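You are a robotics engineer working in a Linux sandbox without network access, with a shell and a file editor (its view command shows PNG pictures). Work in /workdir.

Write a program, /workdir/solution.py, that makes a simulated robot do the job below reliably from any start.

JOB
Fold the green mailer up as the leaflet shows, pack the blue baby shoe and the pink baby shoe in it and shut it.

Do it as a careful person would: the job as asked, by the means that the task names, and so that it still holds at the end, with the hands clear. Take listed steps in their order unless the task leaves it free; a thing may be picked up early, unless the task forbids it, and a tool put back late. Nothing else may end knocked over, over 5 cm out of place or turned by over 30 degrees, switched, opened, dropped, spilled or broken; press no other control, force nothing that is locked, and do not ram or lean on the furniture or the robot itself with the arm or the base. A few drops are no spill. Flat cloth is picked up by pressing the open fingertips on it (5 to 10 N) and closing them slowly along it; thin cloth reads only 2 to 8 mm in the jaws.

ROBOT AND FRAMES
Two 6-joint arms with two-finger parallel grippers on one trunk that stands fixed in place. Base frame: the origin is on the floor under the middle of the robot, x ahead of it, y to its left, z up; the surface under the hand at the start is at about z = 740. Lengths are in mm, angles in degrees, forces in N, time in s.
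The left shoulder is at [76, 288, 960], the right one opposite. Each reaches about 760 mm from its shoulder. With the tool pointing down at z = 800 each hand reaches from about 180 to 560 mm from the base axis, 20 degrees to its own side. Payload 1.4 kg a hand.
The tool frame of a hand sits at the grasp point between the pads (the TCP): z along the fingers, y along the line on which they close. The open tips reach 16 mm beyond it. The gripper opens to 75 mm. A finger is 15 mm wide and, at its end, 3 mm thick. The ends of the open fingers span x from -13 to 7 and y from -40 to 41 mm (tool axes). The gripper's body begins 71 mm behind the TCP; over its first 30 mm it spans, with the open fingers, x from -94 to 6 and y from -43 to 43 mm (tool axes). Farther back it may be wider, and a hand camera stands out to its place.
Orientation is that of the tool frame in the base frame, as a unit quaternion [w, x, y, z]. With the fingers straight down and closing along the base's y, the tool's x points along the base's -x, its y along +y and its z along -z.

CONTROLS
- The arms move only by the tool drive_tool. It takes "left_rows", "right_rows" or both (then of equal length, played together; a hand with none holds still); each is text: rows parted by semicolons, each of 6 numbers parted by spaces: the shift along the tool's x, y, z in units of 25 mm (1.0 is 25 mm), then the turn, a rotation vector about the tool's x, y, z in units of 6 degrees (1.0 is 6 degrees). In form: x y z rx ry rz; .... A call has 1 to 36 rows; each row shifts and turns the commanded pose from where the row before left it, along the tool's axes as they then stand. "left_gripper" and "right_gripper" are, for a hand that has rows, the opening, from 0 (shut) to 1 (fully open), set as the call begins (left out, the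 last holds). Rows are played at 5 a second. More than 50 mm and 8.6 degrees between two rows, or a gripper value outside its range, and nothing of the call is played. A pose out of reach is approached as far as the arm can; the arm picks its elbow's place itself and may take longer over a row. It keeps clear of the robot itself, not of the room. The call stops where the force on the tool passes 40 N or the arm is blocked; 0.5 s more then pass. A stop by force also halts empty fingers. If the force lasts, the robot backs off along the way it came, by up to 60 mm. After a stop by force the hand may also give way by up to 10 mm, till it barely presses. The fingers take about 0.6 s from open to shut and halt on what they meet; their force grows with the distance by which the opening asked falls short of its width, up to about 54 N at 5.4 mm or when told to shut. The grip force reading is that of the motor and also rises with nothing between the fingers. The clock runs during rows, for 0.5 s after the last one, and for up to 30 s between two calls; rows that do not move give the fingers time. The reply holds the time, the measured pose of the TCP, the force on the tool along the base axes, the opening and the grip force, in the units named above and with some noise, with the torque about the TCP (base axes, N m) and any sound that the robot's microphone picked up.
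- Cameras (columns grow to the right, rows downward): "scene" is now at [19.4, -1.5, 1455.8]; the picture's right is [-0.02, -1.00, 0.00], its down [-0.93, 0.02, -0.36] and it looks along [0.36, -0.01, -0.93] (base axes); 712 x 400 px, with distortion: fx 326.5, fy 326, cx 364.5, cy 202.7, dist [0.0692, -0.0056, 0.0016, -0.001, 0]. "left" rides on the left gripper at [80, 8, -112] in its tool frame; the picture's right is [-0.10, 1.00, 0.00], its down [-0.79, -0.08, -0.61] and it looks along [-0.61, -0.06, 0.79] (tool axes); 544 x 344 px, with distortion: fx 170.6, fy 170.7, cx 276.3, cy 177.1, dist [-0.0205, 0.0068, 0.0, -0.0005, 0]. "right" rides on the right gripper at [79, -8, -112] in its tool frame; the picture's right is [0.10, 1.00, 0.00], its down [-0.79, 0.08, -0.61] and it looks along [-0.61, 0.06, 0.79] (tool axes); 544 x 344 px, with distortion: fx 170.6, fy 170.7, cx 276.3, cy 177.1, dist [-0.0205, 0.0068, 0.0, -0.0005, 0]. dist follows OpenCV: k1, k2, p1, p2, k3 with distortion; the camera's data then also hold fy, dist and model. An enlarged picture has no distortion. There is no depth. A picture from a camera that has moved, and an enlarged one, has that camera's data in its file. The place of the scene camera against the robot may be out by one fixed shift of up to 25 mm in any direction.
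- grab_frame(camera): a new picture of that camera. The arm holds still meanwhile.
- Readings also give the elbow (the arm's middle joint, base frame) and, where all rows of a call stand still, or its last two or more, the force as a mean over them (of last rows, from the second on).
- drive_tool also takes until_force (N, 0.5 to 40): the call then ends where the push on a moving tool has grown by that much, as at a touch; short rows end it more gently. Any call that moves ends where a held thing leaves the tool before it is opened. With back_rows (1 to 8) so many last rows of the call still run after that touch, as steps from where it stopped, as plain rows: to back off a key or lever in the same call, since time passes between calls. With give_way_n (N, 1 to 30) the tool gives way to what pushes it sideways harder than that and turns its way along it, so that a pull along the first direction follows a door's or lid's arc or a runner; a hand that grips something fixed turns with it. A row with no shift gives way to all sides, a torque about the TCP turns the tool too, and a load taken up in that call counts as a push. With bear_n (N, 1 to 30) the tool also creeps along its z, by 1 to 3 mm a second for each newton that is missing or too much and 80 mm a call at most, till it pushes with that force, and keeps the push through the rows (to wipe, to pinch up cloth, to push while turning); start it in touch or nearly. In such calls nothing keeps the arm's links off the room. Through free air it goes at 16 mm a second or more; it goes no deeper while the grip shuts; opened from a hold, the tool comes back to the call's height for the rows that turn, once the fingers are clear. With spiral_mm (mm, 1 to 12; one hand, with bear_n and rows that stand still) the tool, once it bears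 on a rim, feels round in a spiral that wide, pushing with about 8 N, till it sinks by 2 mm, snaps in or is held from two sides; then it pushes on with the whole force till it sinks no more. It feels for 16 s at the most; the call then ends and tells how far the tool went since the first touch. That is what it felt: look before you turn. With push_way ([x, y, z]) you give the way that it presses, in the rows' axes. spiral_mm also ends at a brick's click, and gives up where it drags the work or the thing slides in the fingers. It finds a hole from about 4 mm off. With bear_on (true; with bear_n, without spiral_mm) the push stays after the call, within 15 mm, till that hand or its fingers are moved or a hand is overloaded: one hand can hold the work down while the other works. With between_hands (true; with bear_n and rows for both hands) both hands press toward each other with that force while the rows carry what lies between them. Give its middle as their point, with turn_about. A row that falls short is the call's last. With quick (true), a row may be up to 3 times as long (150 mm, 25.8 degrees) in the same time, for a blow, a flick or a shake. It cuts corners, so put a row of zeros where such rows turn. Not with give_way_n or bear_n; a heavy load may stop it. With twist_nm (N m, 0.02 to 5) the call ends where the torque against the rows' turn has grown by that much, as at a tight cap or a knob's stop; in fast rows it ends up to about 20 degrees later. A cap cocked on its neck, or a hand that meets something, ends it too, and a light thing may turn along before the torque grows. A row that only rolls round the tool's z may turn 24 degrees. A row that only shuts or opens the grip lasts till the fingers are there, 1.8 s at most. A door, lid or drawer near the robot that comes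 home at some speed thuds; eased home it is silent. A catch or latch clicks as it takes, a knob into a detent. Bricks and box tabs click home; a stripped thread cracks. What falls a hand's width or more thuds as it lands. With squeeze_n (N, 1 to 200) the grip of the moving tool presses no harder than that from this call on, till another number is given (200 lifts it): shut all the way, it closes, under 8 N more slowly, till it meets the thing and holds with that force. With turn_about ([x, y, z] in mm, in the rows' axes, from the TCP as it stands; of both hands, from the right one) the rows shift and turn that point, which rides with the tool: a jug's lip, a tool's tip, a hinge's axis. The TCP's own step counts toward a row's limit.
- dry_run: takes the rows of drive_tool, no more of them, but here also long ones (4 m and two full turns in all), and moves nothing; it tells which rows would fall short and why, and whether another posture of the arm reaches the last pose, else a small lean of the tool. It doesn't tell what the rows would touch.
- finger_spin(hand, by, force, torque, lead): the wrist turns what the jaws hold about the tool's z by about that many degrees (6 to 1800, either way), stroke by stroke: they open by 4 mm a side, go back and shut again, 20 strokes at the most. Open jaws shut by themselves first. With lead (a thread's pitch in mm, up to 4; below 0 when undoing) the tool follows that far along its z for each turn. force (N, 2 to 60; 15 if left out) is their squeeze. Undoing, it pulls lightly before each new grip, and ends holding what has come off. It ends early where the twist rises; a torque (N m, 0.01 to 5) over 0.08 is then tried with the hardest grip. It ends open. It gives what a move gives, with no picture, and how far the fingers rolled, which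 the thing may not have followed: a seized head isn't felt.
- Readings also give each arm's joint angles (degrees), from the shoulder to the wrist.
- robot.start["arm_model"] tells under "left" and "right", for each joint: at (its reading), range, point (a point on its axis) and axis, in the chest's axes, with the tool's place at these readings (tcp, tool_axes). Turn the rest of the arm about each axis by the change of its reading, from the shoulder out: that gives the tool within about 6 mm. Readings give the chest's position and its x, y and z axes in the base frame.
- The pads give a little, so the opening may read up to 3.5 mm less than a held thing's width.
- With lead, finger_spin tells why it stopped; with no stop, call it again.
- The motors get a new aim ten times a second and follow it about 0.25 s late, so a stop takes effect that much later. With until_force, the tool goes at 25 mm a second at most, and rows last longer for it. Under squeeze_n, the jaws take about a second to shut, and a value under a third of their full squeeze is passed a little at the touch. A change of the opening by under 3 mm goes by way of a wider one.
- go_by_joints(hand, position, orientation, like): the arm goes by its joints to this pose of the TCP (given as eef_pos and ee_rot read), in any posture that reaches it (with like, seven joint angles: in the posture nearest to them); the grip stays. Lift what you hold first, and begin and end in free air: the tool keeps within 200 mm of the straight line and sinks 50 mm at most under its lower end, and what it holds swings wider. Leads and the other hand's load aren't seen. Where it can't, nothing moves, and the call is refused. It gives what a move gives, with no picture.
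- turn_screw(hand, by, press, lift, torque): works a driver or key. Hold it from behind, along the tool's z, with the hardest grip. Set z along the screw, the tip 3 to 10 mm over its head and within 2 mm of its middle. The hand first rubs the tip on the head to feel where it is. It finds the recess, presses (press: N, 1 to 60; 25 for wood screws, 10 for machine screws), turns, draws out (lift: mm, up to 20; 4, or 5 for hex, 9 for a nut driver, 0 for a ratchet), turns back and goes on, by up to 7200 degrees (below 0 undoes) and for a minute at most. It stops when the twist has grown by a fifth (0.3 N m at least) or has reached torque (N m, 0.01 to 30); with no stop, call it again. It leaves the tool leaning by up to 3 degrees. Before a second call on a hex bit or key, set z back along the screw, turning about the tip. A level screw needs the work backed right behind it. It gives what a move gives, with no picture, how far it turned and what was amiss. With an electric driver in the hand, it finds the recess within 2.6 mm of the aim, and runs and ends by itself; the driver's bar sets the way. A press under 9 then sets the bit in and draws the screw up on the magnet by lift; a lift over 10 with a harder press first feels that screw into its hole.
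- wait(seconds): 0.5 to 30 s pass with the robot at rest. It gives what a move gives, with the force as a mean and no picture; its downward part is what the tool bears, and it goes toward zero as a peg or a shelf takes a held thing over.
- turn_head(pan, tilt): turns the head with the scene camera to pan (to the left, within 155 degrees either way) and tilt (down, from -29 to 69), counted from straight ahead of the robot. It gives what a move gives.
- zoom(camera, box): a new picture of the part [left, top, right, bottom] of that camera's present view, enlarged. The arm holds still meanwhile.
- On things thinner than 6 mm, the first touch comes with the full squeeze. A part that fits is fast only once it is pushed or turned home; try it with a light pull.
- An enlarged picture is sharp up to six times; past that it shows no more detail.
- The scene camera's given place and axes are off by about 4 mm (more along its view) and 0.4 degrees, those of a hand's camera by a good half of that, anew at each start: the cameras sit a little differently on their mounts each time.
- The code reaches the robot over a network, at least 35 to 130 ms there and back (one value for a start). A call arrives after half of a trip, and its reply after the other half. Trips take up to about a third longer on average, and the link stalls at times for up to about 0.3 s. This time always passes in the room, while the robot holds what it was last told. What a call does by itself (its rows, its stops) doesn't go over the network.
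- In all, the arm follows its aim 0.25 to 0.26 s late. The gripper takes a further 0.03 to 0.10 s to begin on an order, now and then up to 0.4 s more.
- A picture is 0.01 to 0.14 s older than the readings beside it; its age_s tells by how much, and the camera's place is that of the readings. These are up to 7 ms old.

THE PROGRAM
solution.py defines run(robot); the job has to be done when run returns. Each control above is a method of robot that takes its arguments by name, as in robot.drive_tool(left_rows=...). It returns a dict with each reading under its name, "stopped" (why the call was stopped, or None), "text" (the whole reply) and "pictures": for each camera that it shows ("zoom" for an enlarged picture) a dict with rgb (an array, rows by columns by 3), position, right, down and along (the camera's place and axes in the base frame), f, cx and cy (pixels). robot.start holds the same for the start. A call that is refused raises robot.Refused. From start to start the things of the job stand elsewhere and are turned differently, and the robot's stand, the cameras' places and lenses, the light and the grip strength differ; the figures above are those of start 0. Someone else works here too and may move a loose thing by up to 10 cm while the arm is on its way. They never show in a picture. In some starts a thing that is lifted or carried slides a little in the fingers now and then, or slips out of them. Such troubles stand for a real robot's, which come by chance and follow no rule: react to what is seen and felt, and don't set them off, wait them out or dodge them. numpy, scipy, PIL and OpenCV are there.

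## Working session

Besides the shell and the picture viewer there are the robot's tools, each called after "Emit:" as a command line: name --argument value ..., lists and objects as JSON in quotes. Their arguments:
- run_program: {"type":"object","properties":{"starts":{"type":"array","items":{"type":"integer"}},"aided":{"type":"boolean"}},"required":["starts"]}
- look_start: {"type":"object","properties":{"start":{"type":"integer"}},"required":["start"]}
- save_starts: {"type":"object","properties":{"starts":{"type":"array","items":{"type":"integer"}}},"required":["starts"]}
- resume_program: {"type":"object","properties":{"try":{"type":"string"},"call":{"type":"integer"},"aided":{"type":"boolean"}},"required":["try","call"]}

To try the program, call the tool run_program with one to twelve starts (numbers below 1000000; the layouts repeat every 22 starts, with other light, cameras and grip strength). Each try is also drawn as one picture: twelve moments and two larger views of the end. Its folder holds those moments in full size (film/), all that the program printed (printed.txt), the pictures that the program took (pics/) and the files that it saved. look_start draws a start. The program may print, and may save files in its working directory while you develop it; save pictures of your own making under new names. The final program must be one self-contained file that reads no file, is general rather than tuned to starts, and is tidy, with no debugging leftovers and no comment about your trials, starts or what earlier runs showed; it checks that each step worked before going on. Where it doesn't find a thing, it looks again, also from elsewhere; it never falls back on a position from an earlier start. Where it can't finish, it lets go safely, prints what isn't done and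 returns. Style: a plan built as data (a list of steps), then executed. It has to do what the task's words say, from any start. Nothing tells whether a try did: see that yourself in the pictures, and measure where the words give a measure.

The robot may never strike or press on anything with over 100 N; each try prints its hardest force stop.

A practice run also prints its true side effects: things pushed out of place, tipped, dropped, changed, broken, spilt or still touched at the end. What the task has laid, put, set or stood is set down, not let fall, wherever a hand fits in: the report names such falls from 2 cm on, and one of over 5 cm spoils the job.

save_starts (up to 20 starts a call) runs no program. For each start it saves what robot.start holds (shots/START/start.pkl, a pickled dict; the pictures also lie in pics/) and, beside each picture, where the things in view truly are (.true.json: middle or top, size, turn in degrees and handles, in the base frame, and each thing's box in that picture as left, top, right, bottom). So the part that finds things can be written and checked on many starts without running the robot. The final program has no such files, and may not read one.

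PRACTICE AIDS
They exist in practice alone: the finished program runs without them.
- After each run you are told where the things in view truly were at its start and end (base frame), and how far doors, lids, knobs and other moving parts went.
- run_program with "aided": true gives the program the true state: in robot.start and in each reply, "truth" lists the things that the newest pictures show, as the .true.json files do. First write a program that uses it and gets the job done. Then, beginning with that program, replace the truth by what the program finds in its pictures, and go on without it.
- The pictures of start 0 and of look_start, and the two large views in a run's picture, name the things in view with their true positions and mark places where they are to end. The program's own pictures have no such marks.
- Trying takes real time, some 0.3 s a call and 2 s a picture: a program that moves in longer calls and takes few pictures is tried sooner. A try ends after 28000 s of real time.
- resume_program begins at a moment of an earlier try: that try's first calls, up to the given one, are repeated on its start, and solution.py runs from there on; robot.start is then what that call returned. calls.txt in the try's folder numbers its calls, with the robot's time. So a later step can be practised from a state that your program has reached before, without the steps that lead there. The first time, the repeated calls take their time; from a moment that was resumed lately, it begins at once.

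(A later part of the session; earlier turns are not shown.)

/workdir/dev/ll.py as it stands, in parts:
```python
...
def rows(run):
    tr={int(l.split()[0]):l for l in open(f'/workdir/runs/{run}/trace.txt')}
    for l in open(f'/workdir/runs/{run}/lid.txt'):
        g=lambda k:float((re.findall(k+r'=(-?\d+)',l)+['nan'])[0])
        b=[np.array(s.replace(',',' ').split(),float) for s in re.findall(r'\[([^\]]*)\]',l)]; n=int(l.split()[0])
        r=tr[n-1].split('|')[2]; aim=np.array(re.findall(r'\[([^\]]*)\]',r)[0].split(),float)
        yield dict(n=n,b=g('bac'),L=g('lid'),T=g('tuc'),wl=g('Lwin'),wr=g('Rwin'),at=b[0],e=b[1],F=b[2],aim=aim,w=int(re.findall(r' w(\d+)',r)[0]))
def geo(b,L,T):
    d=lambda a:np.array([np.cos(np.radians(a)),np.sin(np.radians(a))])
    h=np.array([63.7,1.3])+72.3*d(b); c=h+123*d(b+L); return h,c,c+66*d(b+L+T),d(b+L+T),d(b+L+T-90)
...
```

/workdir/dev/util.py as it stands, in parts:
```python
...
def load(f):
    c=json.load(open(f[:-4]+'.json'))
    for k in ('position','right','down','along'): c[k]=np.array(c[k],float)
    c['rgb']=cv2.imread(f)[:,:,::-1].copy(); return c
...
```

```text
truly, at the start (base frame, mm): green mailer middle [443.0, -108.0, 741.0], turned 10.0 degrees; blue baby shoe middle [425.0, 320.0, 768.0], turned 151.0 degrees; green mailer inside top [442.0, -104.0, 743.0], turned 10.0 degrees; pink baby shoe middle [412.0, -431.0, 768.0], turned -132.0 degrees; green mailer left front ear middle [347.0, -225.0, 741.0], turned to -0.0 degrees (shut 90.0, open 0.0); green mailer left outer wall middle [320.0, -129.0, 741.0], turned to 0.0 degrees (shut 90.0, open 0.0); green mailer left wall top middle [280.0, -136.0, 741.0], turned to 0.0 degrees (shut 90.0, open 0.0); green mailer front wall middle [460.0, -207.0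, 741.0], turned to 0.0 degrees (shut 90.0, open 0.0); green mailer left inner wall middle [242.0, -142.0, 741.0], turned to 0.0 degrees (shut 90.0, open 0.0); green mailer left back ear middle [314.0, -29.0, 741.0], turned to 0.0 degrees (shut 90.0, open 0.0); green mailer tuck flap middle [393.0, 182.0, 741.0], turned to -0.0 degrees (shut 90.0, open 0.0); green mailer right front ear middle [572.0, -187.0, 741.0], turned to -0.0 degrees (shut 90.0, open 0.0); green mailer back wall middle [426.0, -9.0, 741.0], turned to -0.0 degrees (shut 90.0, open 0.0); green mailer right outer wall middle [566.0, -87.0, 741.0], turned to 0.0 degrees (shut 90.0, open 0.0); green mailer right wall top middle [606.0, -80.0, 741.0], turned to 0.0 degrees (shut 90.0, open 0.0); green mailer left lid wing middle [306.0, 71.0, 741.0], turned to 0.0 degrees (shut 90.0, open 0.0)
truly, at the end (base frame, mm): green mailer middle [361.0, 2.0, 741.0], turned -87.0 degrees; blue baby shoe middle [386.0, -1.0, 771.0], turned 96.0 degrees; green mailer inside top [365.0, 2.0, 743.0], turned -87.0 degrees; pink baby shoe middle [335.0, -14.0, 771.0], turned -85.0 degrees; yellow duster middle [355.0, -600.0, 757.0]; green mailer right wall top middle [366.0, -83.0, 816.0], turned to 73.3 degrees (shut 90.0, open 0.0); green mailer left lid wing middle [394.0, 78.0, 877.0], turned to 95.2 degrees (shut 90.0, open 0.0); green mailer left wall top middle [356.0, 87.0, 815.0], turned to 74.9 degrees (shut 90.0, open 0.0); green mailer right lid wing middle [402.0, -70.0, 877.0], turned to 96.3 degrees (shut 90.0, open 0.0); green mailer right front ear middle [329.0, -85.0, 778.0], turned to 89.6 degrees (shut 90.0, open 0.0); green mailer right outer wall middle [366.0, -87.0, 778.0], turned to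 89.8 degrees (shut 90.0, open 0.0); green mailer left front ear middle [320.0, 85.0, 778.0], turned to 89.6 degrees (shut 90.0, open 0.0); green mailer left outer wall middle [356.0, 90.0, 778.0], turned to 89.8 degrees (shut 90.0, open 0.0); green mailer right inner wall middle [365.0, -80.0, 780.0], turned to 105.9 degrees (shut 90.0, open 0.0); green mailer left inner wall middle [357.0, 83.0, 780.0], turned to 104.4 degrees (shut 90.0, open 0.0); green mailer right back ear middle [401.0, -81.0, 777.0], turned to 89.6 degrees (shut 90.0, open 0.0)
truly, parts that move: green mailer left front ear turns from 90 (shut) to 0 (open) degrees: -0 at the start, -23.8 to 158.6 on the way, 89.6 at the end; green mailer left outer wall turns from 90 (shut) to 0 (open) degrees: 0 at the start, -0.1 to 90.4 on the way, 89.8 at the end; green mailer left wall top turns from 90 (shut) to 0 (open) degrees: 0 at the start, -0.1 to 80.5 on the way, 74.9 at the end; green mailer front wall turns from 90 (shut) to 0 (open) degrees: 0 at the start, 0 to 146.7 on the way, 87.6 at the end; green mailer left inner wall turns from 90 (shut) to 0 (open) degrees: 0 at the start, 0 to 137.5 on the way, 104.4 at the end; green mailer left back ear turns from 90 (shut) to 0 (open) degrees: 0 at the start, -17.5 to 147.5 on the way, 89.6 at the end; green mailer tuck flap turns from 90 (shut) to 0 (open) degrees: -0 at the start, -0 to 82.2 on the way, 46.1 at the end; green mailer right front ear turns from 90 (shut) to 0 (open) degrees: -0 at the start, -23.8 to 157 on the way, 89.6 at the end
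Trouble in the step 'lift the edge of the front flap': it measures front 5 degrees.
Trouble in the step 'shut the lid with its tuck inside': the lid sticks.
Trouble in the step 'shut the lid with its tuck inside': the lid sticks.
gave up at 20

start 106: the program ran to its end; ended at 1220 s after 639 calls; force stops 0; side effects: none; picture: runs/095_start106/film.png
truly, at the start (base frame, mm): green mailer middle [408.0, 102.0, 741.0], turned -62.0 degrees; blue baby shoe middle [363.0, 413.0, 768.0], turned 168.0 degrees; green mailer inside top [412.0, 104.0, 743.0], turned -62.0 degrees; pink baby shoe middle [419.0, -274.0, 768.0], turned -178.0 degrees; yellow duster middle [405.0, -500.0, 757.0]; green mailer left outer wall middle [351.0, 213.0, 741.0], turned to 0.0 degrees (shut 90.0, open 0.0); green mailer left wall top middle [332.0, 248.0, 741.0], turned to 0.0 degrees (shut 90.0, open 0.0); green mailer left inner wall middle [314.0, 283.0, 741.0], turned to 0.0 degrees (shut 90.0, open 0.0); green mailer left front ear middle [268.0, 157.0, 741.0], turned to -0.0 degrees (shut 90.0, open 0.0); green mailer left back ear middle [444.0, 249.0, 741.0], turned to 0.0 degrees (shut 90.0, open 0.0); green mailer front wall middle [320.0, 56.0, 741.0], turned to 0.0 degrees (shut 90.0, open 0.0); green mailer back wall middle [498.0, 149.0, 741.0], turned to -0.0 degrees (shut 90.0, open 0.0); green mailer left lid wing middle [537.0, 287.0, 741.0], turned to 0.0 degrees (shut 90.0, open 0.0); green mailer lid middle [585.0, 194.0, 741.0], turned to -0.0 degrees (shut 90.0, open 0.0); green mailer right outer wall middle [466.0, -9.0, 741.0], turned to 0.0 degrees (shut 90.0, open 0.0); green mailer right front ear middle [373.0, -45.0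, 741.0], turned to -0.0 degrees (shut 90.0, open 0.0)
truly, at the end (base frame, mm): green mailer middle [412.0, 25.0, 741.0], turned -90.0 degrees; blue baby shoe middle [439.0, 22.0, 771.0], turned 92.0 degrees; green mailer inside top [416.0, 25.0, 743.0], turned -90.0 degrees; pink baby shoe middle [391.0, 29.0, 771.0], turned -92.0 degrees; yellow duster middle [405.0, -500.0, 757.0]; green mailer left wall top middle [411.0, 110.0, 815.0], turned to 77.4 degrees (shut 90.0, open 0.0); green mailer left front ear middle [375.0, 110.0, 777.0], turned to 89.6 degrees (shut 90.0, open 0.0); green mailer left outer wall middle [411.0, 114.0, 778.0], turned to 89.7 degrees (shut 90.0, open 0.0); green mailer left inner wall middle [411.0, 107.0, 780.0], turned to 101.9 degrees (shut 90.0, open 0.0); green mailer left lid wing middle [415.0, 101.0, 785.0], turned to 92.8 degrees (shut 90.0, open 0.0); green mailer left back ear middle [447.0, 110.0, 777.0], turned to 89.6 degrees (shut 90.0, open 0.0); green mailer right wall top middle [412.0, -60.0, 815.0], turned to 76.5 degrees (shut 90.0, open 0.0); green mailer right front ear middle [376.0, -60.0, 777.0], turned to 89.6 degrees (shut 90.0, open 0.0)
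truly, parts that move: green mailer left outer wall turns from 90 (shut) to 0 (open) degrees: 0 at the start, -0.2 to 90.4 on the way, 89.7 at the end; green mailer left wall top turns from 90 (shut) to 0 (open) degrees: 0 at the start, -0.2 to 80.1 on the way, 77.4 at the end; green mailer left inner wall turns from 90 (shut) to 0 (open) degrees: 0 at the start, 0 to 137.3 on the way, 101.9 at the end; green mailer left front ear turns from 90 (shut) to 0 (open) degrees: -0 at the start, -27.8 to 154 on the way, 89.6 at the end; green mailer left back ear turns from 90 (shut) to 0 (open) degrees: 0 at the start, -19.2 to 146.5 on the way, 89.6 at the end; green mailer front wall turns from 90 (shut) to 0 (open) degrees: 0 at the start, 0 to 148.4 on the way, 88.7 at the end; green mailer back wall turns from 90 (shut) to 0 (open) degrees: -0 at the start, -0.1 to 144.6 on the way, 88.9 at the end; green mailer left lid wing turns from 90 (shut) to 0 (open) degrees: 0 at the start, -11.6 to 155.8 on the way, 92.8 at the end
Trouble in the step 'lift the edge of the front flap': it measures front 8 degrees.

start 88: the program ran to its end; ended at 1455 s after 760 calls; force stops 0; side effects: none; picture: runs/095_start88/film.png
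truly, at the start (base frame, mm): green mailer middle [287.0, -49.0, 741.0], turned -98.0 degrees; blue baby shoe middle [279.0, 275.0, 768.0], turned -154.0 degrees; green mailer inside top [291.0, -50.0, 743.0], turned -98.0 degrees; pink baby shoe middle [393.0, -482.0, 768.0], turned -59.0 degrees; green mailer left outer wall middle [305.0, 75.0, 741.0], turned to 0.0 degrees (shut 90.0, open 0.0); green mailer left front ear middle [205.0, 78.0, 741.0], turned to -0.0 degrees (shut 90.0, open 0.0); green mailer left wall top middle [310.0, 114.0, 741.0], turned to 0.0 degrees (shut 90.0, open 0.0); green mailer right outer wall middle [269.0, -173.0, 741.0], turned to 0.0 degrees (shut 90.0, open 0.0); green mailer right wall top middle [263.0, -212.0, 741.0], turned to 0.0 degrees (shut 90.0, open 0.0); green mailer front wall middle [188.0, -35.0, 741.0], turned to 0.0 degrees (shut 90.0, open 0.0); green mailer left inner wall middle [316.0, 153.0, 741.0], turned to 0.0 degrees (shut 90.0, open 0.0); green mailer left back ear middle [401.0, 49.0, 741.0], turned to 0.0 degrees (shut 90.0, open 0.0); green mailer right inner wall middle [258.0, -251.0, 741.0], turned to 0.0 degrees (shut 90.0, open 0.0); green mailer right back ear middle [369.0, -176.0, 741.0], turned to 0.0 degrees (shut 90.0, open 0.0); green mailer back wall middle [387.0, -63.0, 741.0], turned to -0.0 degrees (shut 90.0, open 0.0); green mailer right front ear middle [173.0, -148.0, 741.0], turned to -0.0 degrees (shut 90.0, open 0.0)
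truly, at the end (base frame, mm): green mailer middle [417.0, 22.0, 741.0], turned -89.0 degrees; blue baby shoe middle [443.0, 20.0, 771.0], turned 92.0 degrees; green mailer inside top [421.0, 22.0, 743.0], turned -89.0 degrees; pink baby shoe middle [392.0, 17.0, 771.0], turned 88.0 degrees; yellow duster middle [305.0, -650.0, 757.0]; green mailer left wall top middle [416.0, 107.0, 815.0], turned to 76.9 degrees (shut 90.0, open 0.0); green mailer left lid wing middle [416.0, 98.0, 829.0], turned to 92.3 degrees (shut 90.0, open 0.0); leaflet middle [654.0, -379.0, 873.0], turned -107.0 degrees; green mailer left front ear middle [380.0, 107.0, 778.0], turned to 89.6 degrees (shut 90.0, open 0.0); green mailer left outer wall middle [416.0, 111.0, 778.0], turned to 89.7 degrees (shut 90.0, open 0.0); green mailer left inner wall middle [416.0, 104.0, 780.0], turned to 102.4 degrees (shut 90.0, open 0.0); green mailer left back ear middle [452.0, 108.0, 778.0], turned to 89.6 degrees (shut 90.0, open 0.0); green mailer tuck flap middle [350.0, 21.0, 884.0], turned to 41.7 degrees (shut 90.0, open 0.0); green mailer right wall top middle [418.0, -63.0, 815.0], turned to 76.0 degrees (shut 90.0, open 0.0)
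truly, parts that move: green mailer left outer wall turns from 90 (shut) to 0 (open) degrees: 0 at the start, -0.2 to 90.4 on the way, 89.7 at the end; green mailer left front ear turns from 90 (shut) to 0 (open) degrees: -0 at the start, -25.6 to 154 on the way, 89.6 at the end; green mailer left wall top turns from 90 (shut) to 0 (open) degrees: 0 at the start, -0.2 to 80.4 on the way, 76.9 at the end; green mailer right outer wall turns from 90 (shut) to 0 (open) degrees: 0 at the start, -0.1 to 90.4 on the way, 89.8 at the end; green mailer right wall top turns from 90 (shut) to 0 (open) degrees: 0 at the start, -0.2 to 80.4 on the way, 76 at the end; green mailer front wall turns from 90 (shut) to 0 (open) degrees: 0 at the start, 0 to 147.3 on the way, 88.1 at the end; green mailer left inner wall turns from 90 (shut) to 0 (open) degrees: 0 at the start, 0 to 136.8 on the way, 102.4 at the end; green mailer left back ear turns from 90 (shut) to 0 (open) degrees: 0 at the start, -14.6 to 147.4 on the way, 89.6 at the end
Trouble in the step 'lift the edge of the left inner flap': it measures left inner 2 degrees.
Trouble in the step 'lift the edge of the front flap': it measures front 1 degrees.
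Trouble in the step 'lift the edge of the front flap': it measures front 7 degrees.
Trouble in the step 'shut the lid with its tuck inside': it measures lid 53 degrees.
Trouble in the step 'shut the lid with its tuck inside': it measures lid 52 degrees.
gave up at 20

start 89: the program ran to its end; ended at 1138 s after 582 calls; force stops 0; side effects: none; picture: runs/095_start89/film.png
truly, at the start (base frame, mm): green mailer middle [433.0, 162.0, 741.0], turned -117.0 degrees; blue baby shoe middle [353.0, 404.0, 768.0], turned -23.0 degrees; green mailer inside top [436.0, 160.0, 743.0], turned -117.0 degrees; pink baby shoe middle [440.0, -321.0, 768.0], turned -150.0 degrees; yellow duster middle [405.0, -500.0, 757.0]; green mailer front wall middle [343.0, 207.0, 741.0], turned to 0.0 degrees (shut 90.0, open 0.0); green mailer left front ear middle [396.0, 308.0, 741.0], turned to -0.0 degrees (shut 90.0, open 0.0); green mailer right front ear middle [293.0, 105.0, 741.0], turned to -0.0 degrees (shut 90.0, open 0.0); green mailer left outer wall middle [489.0, 273.0, 741.0], turned to 0.0 degrees (shut 90.0, open 0.0); green mailer right outer wall middle [377.0, 50.0, 741.0], turned to 0.0 degrees (shut 90.0, open 0.0); green mailer left wall top middle [507.0, 309.0, 741.0], turned to 0.0 degrees (shut 90.0, open 0.0); green mailer right wall top middle [359.0, 15.0, 741.0], turned to 0.0 degrees (shut 90.0, open 0.0); green mailer left inner wall middle [525.0, 344.0, 741.0], turned to 0.0 degrees (shut 90.0, open 0.0); green mailer back wall middle [523.0, 117.0, 741.0], turned to -0.0 degrees (shut 90.0, open 0.0); leaflet middle [725.0, -421.0, 873.0], turned -111.0 degrees; green mailer right inner wall middle [341.0, -20.0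, 741.0], turned to 0.0 degrees (shut 90.0, open 0.0)
truly, at the end (base frame, mm): green mailer middle [400.0, 9.0, 741.0], turned -93.0 degrees; blue baby shoe middle [426.0, 5.0, 771.0], turned -94.0 degrees; green mailer inside top [404.0, 9.0, 743.0], turned -93.0 degrees; pink baby shoe middle [375.0, 11.0, 771.0], turned -95.0 degrees; yellow duster middle [405.0, -500.0, 757.0]; green mailer left wall top middle [405.0, 94.0, 815.0], turned to 76.6 degrees (shut 90.0, open 0.0); green mailer left front ear middle [368.0, 96.0, 778.0], turned to 89.6 degrees (shut 90.0, open 0.0); green mailer left lid wing middle [456.0, 81.0, 880.0], turned to 93.5 degrees (shut 90.0, open 0.0); green mailer left outer wall middle [405.0, 97.0, 778.0], turned to 89.7 degrees (shut 90.0, open 0.0); green mailer left inner wall middle [404.0, 90.0, 780.0], turned to 102.7 degrees (shut 90.0, open 0.0); green mailer left back ear middle [444.0, 92.0, 780.0], turned to 89.6 degrees (shut 90.0, open 0.0); green mailer right lid wing middle [447.0, -78.0, 880.0], turned to 75.0 degrees (shut 90.0, open 0.0); green mailer right wall top middle [395.0, -76.0, 815.0], turned to 77.1 degrees (shut 90.0, open 0.0); green mailer right front ear middle [358.0, -74.0, 778.0], turned to 89.6 degrees (shut 90.0, open 0.0)
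truly, parts that move: green mailer front wall turns from 90 (shut) to 0 (open) degrees: 0 at the start, 0 to 146.6 on the way, 87.7 at the end; green mailer left front ear turns from 90 (shut) to 0 (open) degrees: -0 at the start, -23.7 to 155.5 on the way, 89.6 at the end; green mailer right front ear turns from 90 (shut) to 0 (open) degrees: -0 at the start, -23.7 to 155.3 on the way, 89.6 at the end; green mailer left outer wall turns from 90 (shut) to 0 (open) degrees: 0 at the start, -0.1 to 90.4 on the way, 89.7 at the end; green mailer right outer wall turns from 90 (shut) to 0 (open) degrees: 0 at the start, -0.1 to 90.4 on the way, 89.7 at the end; green mailer left wall top turns from 90 (shut) to 0 (open) degrees: 0 at the start, -0.3 to 80.2 on the way, 76.6 at the end; green mailer right wall top turns from 90 (shut) to 0 (open) degrees: 0 at the start, -0.1 to 80.8 on the way, 77.1 at the end; green mailer left inner wall turns from 90 (shut) to 0 (open) degrees: 0 at the start, 0 to 137.6 on the way, 102.7 at the end
Trouble in the step 'lift the edge of the left inner flap': it measures left inner 3 degrees.
Trouble in the step 'lift the edge of the front flap': it measures front 5 degrees.
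Trouble in the step 'fold the right wing': it measures right wing 74 degrees.
Trouble in the step 'fold the right wing': it measures right wing 77 degrees.
gave up at 18
```

```bash
cd /workdir/dev
for s in 104 100 103 88 89; do echo == $s; sed -n '/fold the tuck/,$p' ../runs/095_start$s/log.txt | cut -c1-210; done; grep -h "lid aside" ../runs/095_start{97,93,108,99,98,95,106}/log.txt | tr '\n' ' '; for s in 97 104 93 108 99 98 95 100 106 103 88; do python3 - $s <<'EOF'
import sys
sys.argv=sys.argv[:2]; s=sys.argv[1]
from ll import *
R=list(rows('095_start'+s)); print(s,' '.join('%.0f/%.0f(%.0f,%.0f)'%(r['L']+r['b']-90,r['T'],*geo(r['b'],r['L'],r['T'])[2]) for r in R[3:12]))
EOF
done
```

```text
== 104
fold the tuck [618 1195s] 391,73,-87 d(5,-9,1) lid=2/-0 tuc=49/0
square the wings [623 1209s] 392,73,-87 d(5,-10,1) lid=5/-0
  lid aside 67
  FAILED shut the lid with its tuck inside :: it measures lid 67 degrees [] [672 1275s] 392,73,-89 d(5,-10,1) bac=88/88 lid=67/94 tuc=55/85
    peek held [682 1304s] 392,73,-89 d(5,-11,-0)
  lid aside 90
  FAILED raise the lid :: it measures lid 90 degrees [] [687 1312s] 391,73,-89 d(5,-11,0) lid=90/94 tuc=88/86
== 100
fold the tuck [621 1227s] 392,15,-89 d(-7,2,-1) lid=2/-1 tuc=46/0 Rwin=104/92
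square the wings [626 1241s] 392,15,-89 d(-7,2,-1) lid=5/-1
  lid aside 59
  FAILED shut the lid with its tuck inside :: it measures lid 59 degrees [] [672 1304s] 396,17,-89 d(-7,2,-0) bac=88/88 lid=59/94 tuc=55/86
    peek held [681 1332s] 396,17,-89 d(-7,2,-0)
  lid aside 89
  FAILED raise the lid :: it measures lid 89 degrees [] [686 1340s] 396,17,-89 d(-7,2,-0) lid=89/94 tuc=88/86
== 103
fold the tuck [577 1146s] 412,7,-89 d(9,-6,-1) lid=2/-0 tuc=66/0 Rwin=107/91
square the wings [582 1160s] 412,7,-89 d(9,-6,-1)
  FAILED shut the lid with its tuck inside :: the lid sticks ['shut_lid:1704'] [599 1188s] 411,7,-89 d(27,-2,-3) bac=84/89 tuc=66/52 Rwin=60/91 Lwin=60/89
    [599]  l aim [-11.6  75.8  24.7] err [-1.4 -3.2 -0.6] F [-0.6  0.3  0.3] w0
    [599]  r aim [120. -40. 270.] err [-1.2  3.2  2.6] F [-1.4  1.6  1.6] w75
    peek  [600 1188s] 411,7,-89 d(27,-2,-3)
  lid aside -15
    peek held [625 1240s] 393,2,-86 d(5,-7,1) lid=-15/-8 tuc=55/52 Lwin=60/159
fold the left wing [630 1248s] 398,2,-88 d(10,-7,-1) bac=83/86 lid=4/-1 tuc=43/52 Lwin=98/159
    peek held [645 1291s] 396,2,-88 d(9,-6,-1) lid=4/-7 Rwin=60/161 Lwin=98/95 Ltop=90/76 Linn=90/104
fold the right wing [650 1299s] 397,2,-88 d(9,-6,-1) lid=4/-1 tuc=63/52 Rwin=110/161
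square the wings [659 1322s] 396,2,-88 d(9,-6,-1) Rwin=110/96
  FAILED shut the lid with its tuck inside :: the lid sticks ['shut_lid:1704'] [676 1350s] 395,2,-87 d(34,-0,-0) bac=84/89 lid=5/2 tuc=63/49 Rwin=60/96 Lwin=60/95
    [676]  l aim [-12.3  75.9  24.5] err [-0.9 -3.3 -0.4] F [0.5 0.8 0.3] w0
    [676]  r aim [120. -40. 270.] err [-1.3  1.1  1.2] F [-2.8  1.7  1.2] w75
    peek  [677 1350s] 395,2,-87 d(34,-0,-0)
  lid aside -15
== 88
fold the tuck [632 1248s] 392,23,-89 d(-12,5,-0) lid=5/0 tuc=50/0 Rwin=104/94
square the wings [637 1262s] 392,23,-89 d(-12,5,-0) lid=1/0
  lid aside 53
  FAILED shut the lid with its tuck inside :: it measures lid 53 degrees [] [682 1326s] 397,26,-91 d(-12,5,-0) bac=88/88 lid=53/57 tuc=55/33
    peek held [691 1354s] 397,25,-91 d(-14,3,-1) lid=53/-16 tuc=55/36
  lid aside -15
raise the lid [696 1362s] 399,27,-90 d(-12,5,0) lid=-15/-1
square the wings [704 1379s] 399,27,-90 d(-12,5,0) lid=-4/-1
  lid aside 52
  FAILED shut the lid with its tuck inside :: it measures lid 52 degrees [] [754 1448s] 405,27,-89 d(-12,5,-0) lid=52/56
== 89
  lid aside 89   lid aside 89   lid aside 89   lid aside 88   lid aside 89   lid aside 89   lid aside 89 97 34/90(-57,139) 46/96(-63,107) 48/97(-63,102) 51/102(-59,92) 55/108(-54,81) 60/111(-51,70) 61/107(-55,69) 65/100(-62,62) 66/100(-62,60)
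104 32/90(-55,143) 45/96(-62,109) 47/97(-63,104) 51/102(-59,92) 55/109(-53,81) 60/110(-52,70) 61/108(-54,68) 64/102(-60,63) 66/100(-62,60)
93 32/88(-56,145) 43/97(-60,113) 46/97(-62,106) 50/101(-60,95) 54/105(-57,84) 60/104(-58,72) 62/102(-61,68) 64/99(-64,64) 67/98(-64,58)
108 33/93(-55,138) 45/101(-59,106) 46/104(-57,102) 49/110(-52,93) 54/114(-48,81) 57/114(-49,75) 61/110(-53,68) 64/108(-55,62) 67/102(-61,57)
99 31/92(-54,143) 43/98(-60,112) 45/100(-60,106) 49/106(-56,94) 53/114(-48,83) 56/114(-48,77) 59/111(-52,72) 64/110(-54,62) 66/103(-61,59)
98 34/86(-58,142) 46/91(-66,111) 47/96(-62,105) 49/105(-54,95) 53/111(-49,84) 56/114(-46,77) 60/109(-52,70) 61/106(-55,69) 67/99(-62,58)
95 34/87(-57,141) 45/93(-62,111) 48/93(-64,104) 52/101(-58,90) 55/106(-53,82) 60/107(-53,71) 62/105(-55,67) 66/96(-64,61) 66/96(-64,61)
100 31/92(-52,143) 43/96(-61,114) 47/96(-63,105) 51/102(-59,92) 55/107(-55,81) 58/107(-55,75) 62/106(-56,67) 65/101(-61,61) 66/101(-61,59)
106 35/90(-60,136) 48/92(-69,105) 51/94(-68,97) 54/102(-61,86) 57/105(-59,78) 62/103(-61,68) 65/102(-61,61) 64/102(-62,63) 65/102(-61,61)
103 8/52(-6,228) 0/nan(nan,nan) -7/42(47,249) -6/42(44,249) -2/50(25,240) 8/49(-4,231) 1/nan(nan,nan)
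88 34/85(-60,144) 52/73(-85,111) 55/74(-86,103) 58/78(-84,91) 62/80(-83,79) 65/80(-83,71) 66/81(-82,68) 68/80(-83,64) 73/70(-91,57)
```

```bash
cd /workdir/dev; ./ll.py 095_start88:12:30; python3 - <<'EOF'
import glob,cv2,numpy as np,json
ims=[]
for s in (104,100,103,88):
    fs=[f for f in sorted(glob.glob(f'/workdir/runs/095_start{s}/pics/*_zoom.png')) if json.load(open(f[:-3]+'json'))['position'][2]<1200 and int(f.split('/')[-1][:3])>590]
    print(s,[f[-12:] for f in fs])
    ims.append(cv2.resize(cv2.imread(fs[-2]),(660,420)))
cv2.imwrite('/workdir/pics/m.png',np.vstack([np.hstack(ims[:2]),np.hstack(ims[2:])]))
EOF
```

```text
== 095_start88
667 b88 L77 T60 w92/94 dx0 tip(-99,59) aim(8,89) e(2,0) Fz2 d-33 off-56
669 b88 L83 T51 w92/94 dx0 tip(-104,49) aim(4,80) e(7,1) Fz3 d-41 off-53
671 b88 L89 T35 w92/94 dx0 tip(-113,45) aim(4,69) e(6,4) Fz9 d-53 off-41
674 b88 L89 T33 w92/94 dx0 tip(-114,47) aim(4,69) e(5,4) Fz9 d-54 off-39
676 b88 L57 Tnan w92/94 dx0 tip(nan,nan) aim(0,200) e(4,3) Fz1 dnan offnan
714 b88 L-2 T40 w92/nan dx2 tip(36,250) aim(67,238) e(2,3) Fz-2 d41 off19
716 b88 L26 T54 wnan/94 dx2 tip(-48,200) aim(21,196) e(-6,-9) Fz1 d4 off0
718 b88 L33 T52 wnan/94 dx2 tip(-63,187) aim(-11,176) e(5,2) Fz1 d11 off-2
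720 b88 L47 T52 w92/94 dx2 tip(-86,152) aim(-30,156) e(1,0) Fz0 d10 off-3
723 b88 L60 T55 w92/94 dx4 tip(-99,113) aim(8,150) e(-4,-4) Fz2 d-38 off-8
725 b88 L64 T55 w92/94 dx4 tip(-101,101) aim(6,138) e(-6,-1) Fz4 d-37 off-12
727 b88 L68 T55 w92/94 dx6 tip(-103,90) aim(5,129) e(-6,-0) Fz4 d-36 off-16
729 b88 L73 T56 w92/94 dx7 tip(-103,74) aim(4,120) e(-7,-3) Fz4 d-34 off-21
731 b88 L76 T56 w92/94 dx8 tip(-103,65) aim(3,113) e(-5,-3) Fz3 d-34 off-24
733 b88 L79 T55 w92/94 dx9 tip(-103,57) aim(3,108) e(-1,-2) Fz1 d-38 off-28
735 b88 L80 T55 w92/94 dx9 tip(-102,54) aim(3,101) e(4,1) Fz1 d-40 off-33
737 b88 L80 T55 w92/94 dx8 tip(-102,54) aim(6,95) e(5,2) Fz0 d-40 off-41
739 b88 L79 T54 w92/94 dx8 tip(-103,58) aim(7,89) e(6,2) Fz1 d-38 off-46
104 ['731_zoom.png', '746_zoom.png']
100 ['591_zoom.png', '730_zoom.png', '744_zoom.png']
103 ['667_zoom.png', '747_zoom.png']
88 ['598_zoom.png', '740_zoom.png', '755_zoom.png', '814_zoom.png']
```

View /workdir/pics/m.png

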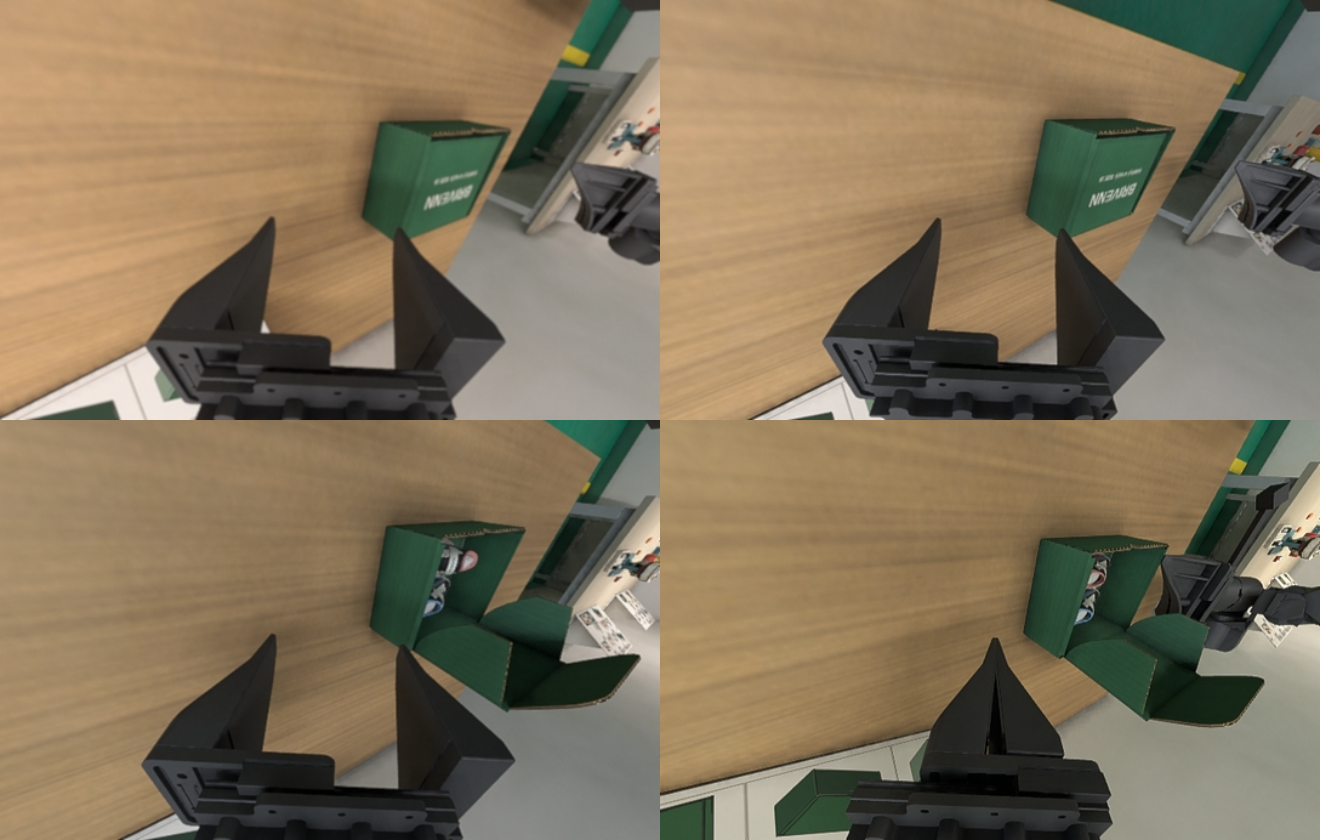

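```bash
cd /workdir/dev; grep -A4 "FAILED lift the back" ../runs/095_start95/log.txt | cut -c1-330; sed -n '/def pry/,/def fold_back/p' p6.py; grep -h "FAILED pack" -A6 ../runs/095_start97/log.txt | cut -c1-250; for s in 97 104 93 108 99 98 95 100 103 106 88 89; do grep "lift_back" ../runs/095_start$s/trace.txt | cut -d'|' -f2 | sed 's/ w[0-9]* q/ q/' | awk -v s=$s '{a=a" |"$0} END{print s, a}' | sed 's/l \[[^]]*\]//g; s/\.[0-9]//g; s/q\[[^]]*\] *|/|/g' | cut -c1-240; done
```

```text
  FAILED lift the back wall :: a move was cut short (stopped in row 7 (left hand): the force on the tool passed its limit at 40 N (the readings are from after the stop); the command ['lift_back:1339', 'move:402', 'g:1917', 'move_together:410', 'follow:436'] [250 389s] 389,7,-90 d(-10,-10,-0)
    [250]  l aim [120.  212.4  -0.9] err [0. 0. 0.] F [-0.4 -0.9  0.2] w75
    [250]  r aim [ 49.9 -20.1   5.3] err [-0.5 -3.8 -1.1] F [ 2.4 -2.   7.3] w0
    peek  [251 389s] 389,7,-90 d(-10,-10,-0)
lift the back wall [283 445s] 390,8,-90 d(-10,-10,-0) bac=28/30 lid=4/-0 Lwin=12/16
    def pry(self, arm, flap):
        """Works a fingertip under the edge of a flat flap and lifts it so far that its crease keeps it ajar."""
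        hands, (edge, out, length, axes, top, push, pace) = self.hands, flap
        arm.work_with(finger(axes, 60, out))
        hands.travel(arm, Way(edge + 30 * out + 90 * Z, axes), edge + 12 * out + 30 * Z, opening=60)
        edge = edge + hands.touch(arm, edge + 9 * out) * Z
        hands.move(arm, edge + 9 * out + 2 * Z, edge + 6 * out + Z, pace=3)
        down = 0
        for gap, inward, bearing in (5, 0, 5), (-2, 4, 5), (-2, 5, 4), (-2, 3 + push / 2, 14), *[(-2, push, 15)] * 2:
            down += 0.8 * (bearing - arm.force[2])
            hands.move(arm, Way(edge + gap * out, None, -inward * out - down * Z), pace=3, rest=1)
        crease = edge - length * out
        pushes = (0, 10, 20, 45), (push, max(push, 10), max(push, 10), 10)
        hands.move(arm, *[Way(crease + (length - 2) * ray(out, a), None, -np.interp(a, *pushes) * ray(out, a))
                          for a in steps(0, top, 0.6 * pace)], pace=pace)
        clear = crease + (length + 25) * ray(out, top)
        hands.move(arm, crease + (length + 3) * ray(out, top), clear, clear + vec(50, 0, 25))

    def lift_back(self, arm):
        """Slips one finger under the wing and swings the lid and the back wall up."""
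        def swing(angle):
            return Way(vec(114 - min(0.3 * angle, 6), 63.7, 0) + 146 * ray(V, angle), turn(-axes[:, 2], angle / 2) @ axes)

        hands, axes = self.hands, tool(62, 152, -118)
        arm.work_with(finger(axes, FULL_OPENING, -Z))
        hands.travel(arm, Way(vec(170, 150, 120), axes), opening=FULL_OPENING)
        hands.move(arm, vec(155, 210, 25), pace=15, rest=2)
        floor = hands.touch(arm, vec(152, 210, 2)) + 2
        hands.move(arm, vec(152, 210, floor), vec(114, 210, floor), pace=8, rest=1)
        hands.move(arm, *map(swing, steps(2, 95, 6)), pace=15, rest=1)
        hands.move(arm, *map(swing, steps(95, 45, 6)), swing(45).at - 70 * axes[:, 2], pace=15)

    def bend(self, arm, swing, first, top, last, pace):
        """Bends a crease far past square and dwells there, since card springs back by two fifths."""
        self.hands.move(arm, *map(swing, steps(first, top, 7)), pace=pace, rest=1)
        self.hands.wait(10)
        self.hands.move(arm, *map(swing, steps(top, last, 7)), pace=pace)

    def fold_back(self, arm):
  FAILED pack the pink shoe :: the thing slipped out of the fingers ['pack:1594', 'put_in:1607', 'bring_beside:1582', 'travel:492', 'move:402', 'g:1917', 'move_together:410', 'follow:436'] [518 974s] 376,88,-91 d(-15,2,0)
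    [518]  l aim [ 350.8 -110.8  210. ] err [-0.1  1.7 -0.3] F [-0.8 -0.1  0.6] w45
    [518]  r aim [319.4  -9.9  32.2] err [0. 0. 0.] F [0.3 1.1 0.2] w11
    peek  [519 974s] 376,88,-91 d(-15,2,0)
  filling 0.28
  picked [ 353.2 -261.7  740. ] 63 [369.0, -268.0, 768.0]
    [546]  r aim [349.8 -17.9  33. ] err [ 1.   2.  -2.8] F [ 0.8 -0.1 -2.3] w35
97  |  e[1 -5  1] F[-0 -1  1] |  e[-1 -2  4] F[-0 -4  1] |  e[-0 -1  5] F[0 -0  1] |  e[-0  0 -1] F[-0 -2  2] |  e[-0  1 -0] F[-0 -3  2] |  e[0 1 1] F[-1.  -4  3] |  e[-0  1  4] F[1 -4  5] |  e[5  3 -1. ] F[3  2 -0] |  e[3  4 -5] F[1  3 -0]
104  |  e[2 -5 -1] F[-0  0  1] |  e[-0 -1  2] F[-1 -4  1] |  e[-0 -0  4] F[0 -0  0] |  e[-0 -0 -1] F[-1.  -5  2] |  e[-0 -0  0. ] F[-0 -2  2. ] |  e[-1.  -0  0] F[-0 -6  3] |  e[-1 -1  4] F[1 -5  6] |  e[3  1 -1] F[2 3.  0] |  e[3.   3 -6] 
93  |  e[3 -3 -2] F[-0 -1  0] |  e[-0 -0  2] F[-1 -4  1] |  e[-1 -0  1] F[-1 -4  1. ] |  e[-0  1.   2] F[-0 -0  1. ] |  e[-0  0.   1] F[-0 -2  1] |  e[0 -0  1. ] F[-1 -3  1] |  e[0 -1  2] F[-2 -4  2] |  e[0 -1  5] F[0 -2  3] |  e[0 -1 -0] F
108  |  e[2.  -5 -2] F[-0 -2  1] |  e[-0 -1  2] F[-1 -4  1] |  e[-0 -0  3] F[0 -1.   1] |  e[-0 -0  0] F[-0 -1  2] |  e[-0.  -0 -0] F[-1 -3  1] |  e[-0 -0  2] F[-0 -4  4] |  e[3  1 -1] F[5.  3 3] |  e[4  3 -4] F[0 2 0] |  e[2  3 -6] F[-0 -0
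99  |  e[3.  -3 -3] F[-0  0  0] |  e[0 -3  1] F[-0 -4  2] |  e[-0 -3.   1] F[0 -3  1] |  e[-0 -0 -0] F[0 -3  2] |  e[-0 -1  0. ] F[-0 -4  1] |  e[0 -1  0] F[0 -5  4] |  e[0  0 -1] F[1 -0  1] |  e[3  1 -5] F[1  4.  -2] |  e[0  6 -5] F[-0  2 
98  |  e[1 -6 -3] F[-0 -1  1] |  e[0 -2  1] F[-0 -5.   1] |  e[-0 -2  1] F[-0 -4  1] |  e[-0 -1.   2] F[-0 -0  1] |  e[-0 -1  0] F[-1 -4  1] |  e[-0 -1  1] F[0 -5  3] |  e[-0 -1 -1. ] F[0  0 -0] |  e[3  0 -3] F[1  4 -1] |  e[2  4 -3] F[0  2
95  |  e[2 -5 -4] F[0 0 0] |  e[-0 -0.   3] F[-0.  -4  2] |  e[-1.  -1  3] F[-0 -2  1] |  e[-0  1.   0] F[-0 -4.   1] |  e[0 0 0] F[-0 -3  2] |  e[0 1 0] F[-0 -4  1] |  e[0 1 3] F[-0 -4  5] |  e[6.   2 -1] F[-0 -0  0] |  e[3 -5 -3] F[0 0 1]
100  |  e[4 -6 -3] F[-1 -2  0] |  e[0 -1  1] F[0 -4  1] |  e[0 -1  2] F[0 -4  2] |  e[-0 -0  0] F[0 -3  1] |  e[-0 -1 -0] F[-0 -4  2] |  e[-0 -0  0] F[0 -1  2] |  e[-1 -0  3] F[2 -1  5] |  e[0  1 -0] F[0 -3.   1] |  e[3  3.  -5] F[0  4 -1] 
103  |  e[1 -1 -0] F[-0 -1  1] |  e[-0 -1  0] F[0 -4  1] |  e[-1 -2  1] F[0 -3  2] |  e[0 -0  1] F[0 -0  0] |  e[0 -1  0] F[0 -4.   1] |  e[0 -1  0] F[-0 -3  2. ] |  e[-0 -1  3] F[0 -6  4] |  e[1 -0 -1] F[0 1 1] |  e[4  0 -6] F[1  4 -1] |  
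106  |  e[2 -5 -5] F[-0 -0  1] |  e[-1 -3.   2] F[0 -3  0] |  e[-0 -2  2] F[0 -2  2] |  e[-0 -0  1] F[-0 -0  1] |  e[0 -0  1] F[0 -0  1] |  e[0 -1  1] F[0 -5  3] |  e[-0 -2  5. ] F[0 -3  5. ] |  e[2  0 -1] F[2 1 1. ] |  e[3  0 -5. ] F[0  4 
88  |  e[3 -5 -3] F[0 0 0] |  e[-0 -2  1] F[0.  -3  1] |  e[-0 -2  2] F[0 -4  2] |  e[-0.   0  0] F[-0 -4  2] |  e[-0  0  0] F[0.  -4  2] |  e[-0 -0  0] F[0.  -3  2] |  e[-0  0  3] F[1 -5  5] |  e[-0  0 -0] F[1  2 -0] |  e[3.   4 -3] F[2  3
89  |  e[4 -6 -3] F[0 -2.   1] |  e[-0 -1  3] F[0.  -5  1] |  e[-0 -1  4] F[0 -0  2] |  e[-0 -0 -0] F[0 -4  1] |  e[-0 -0 -0] F[0 -5  1] |  e[-0 -0  0. ] F[-0 -5  3] |  e[-0 -0  3] F[1 -6.   7. ] |  e[3  2 -1] F[4.  2 3] |  e[4  3 -5] F[0  
```

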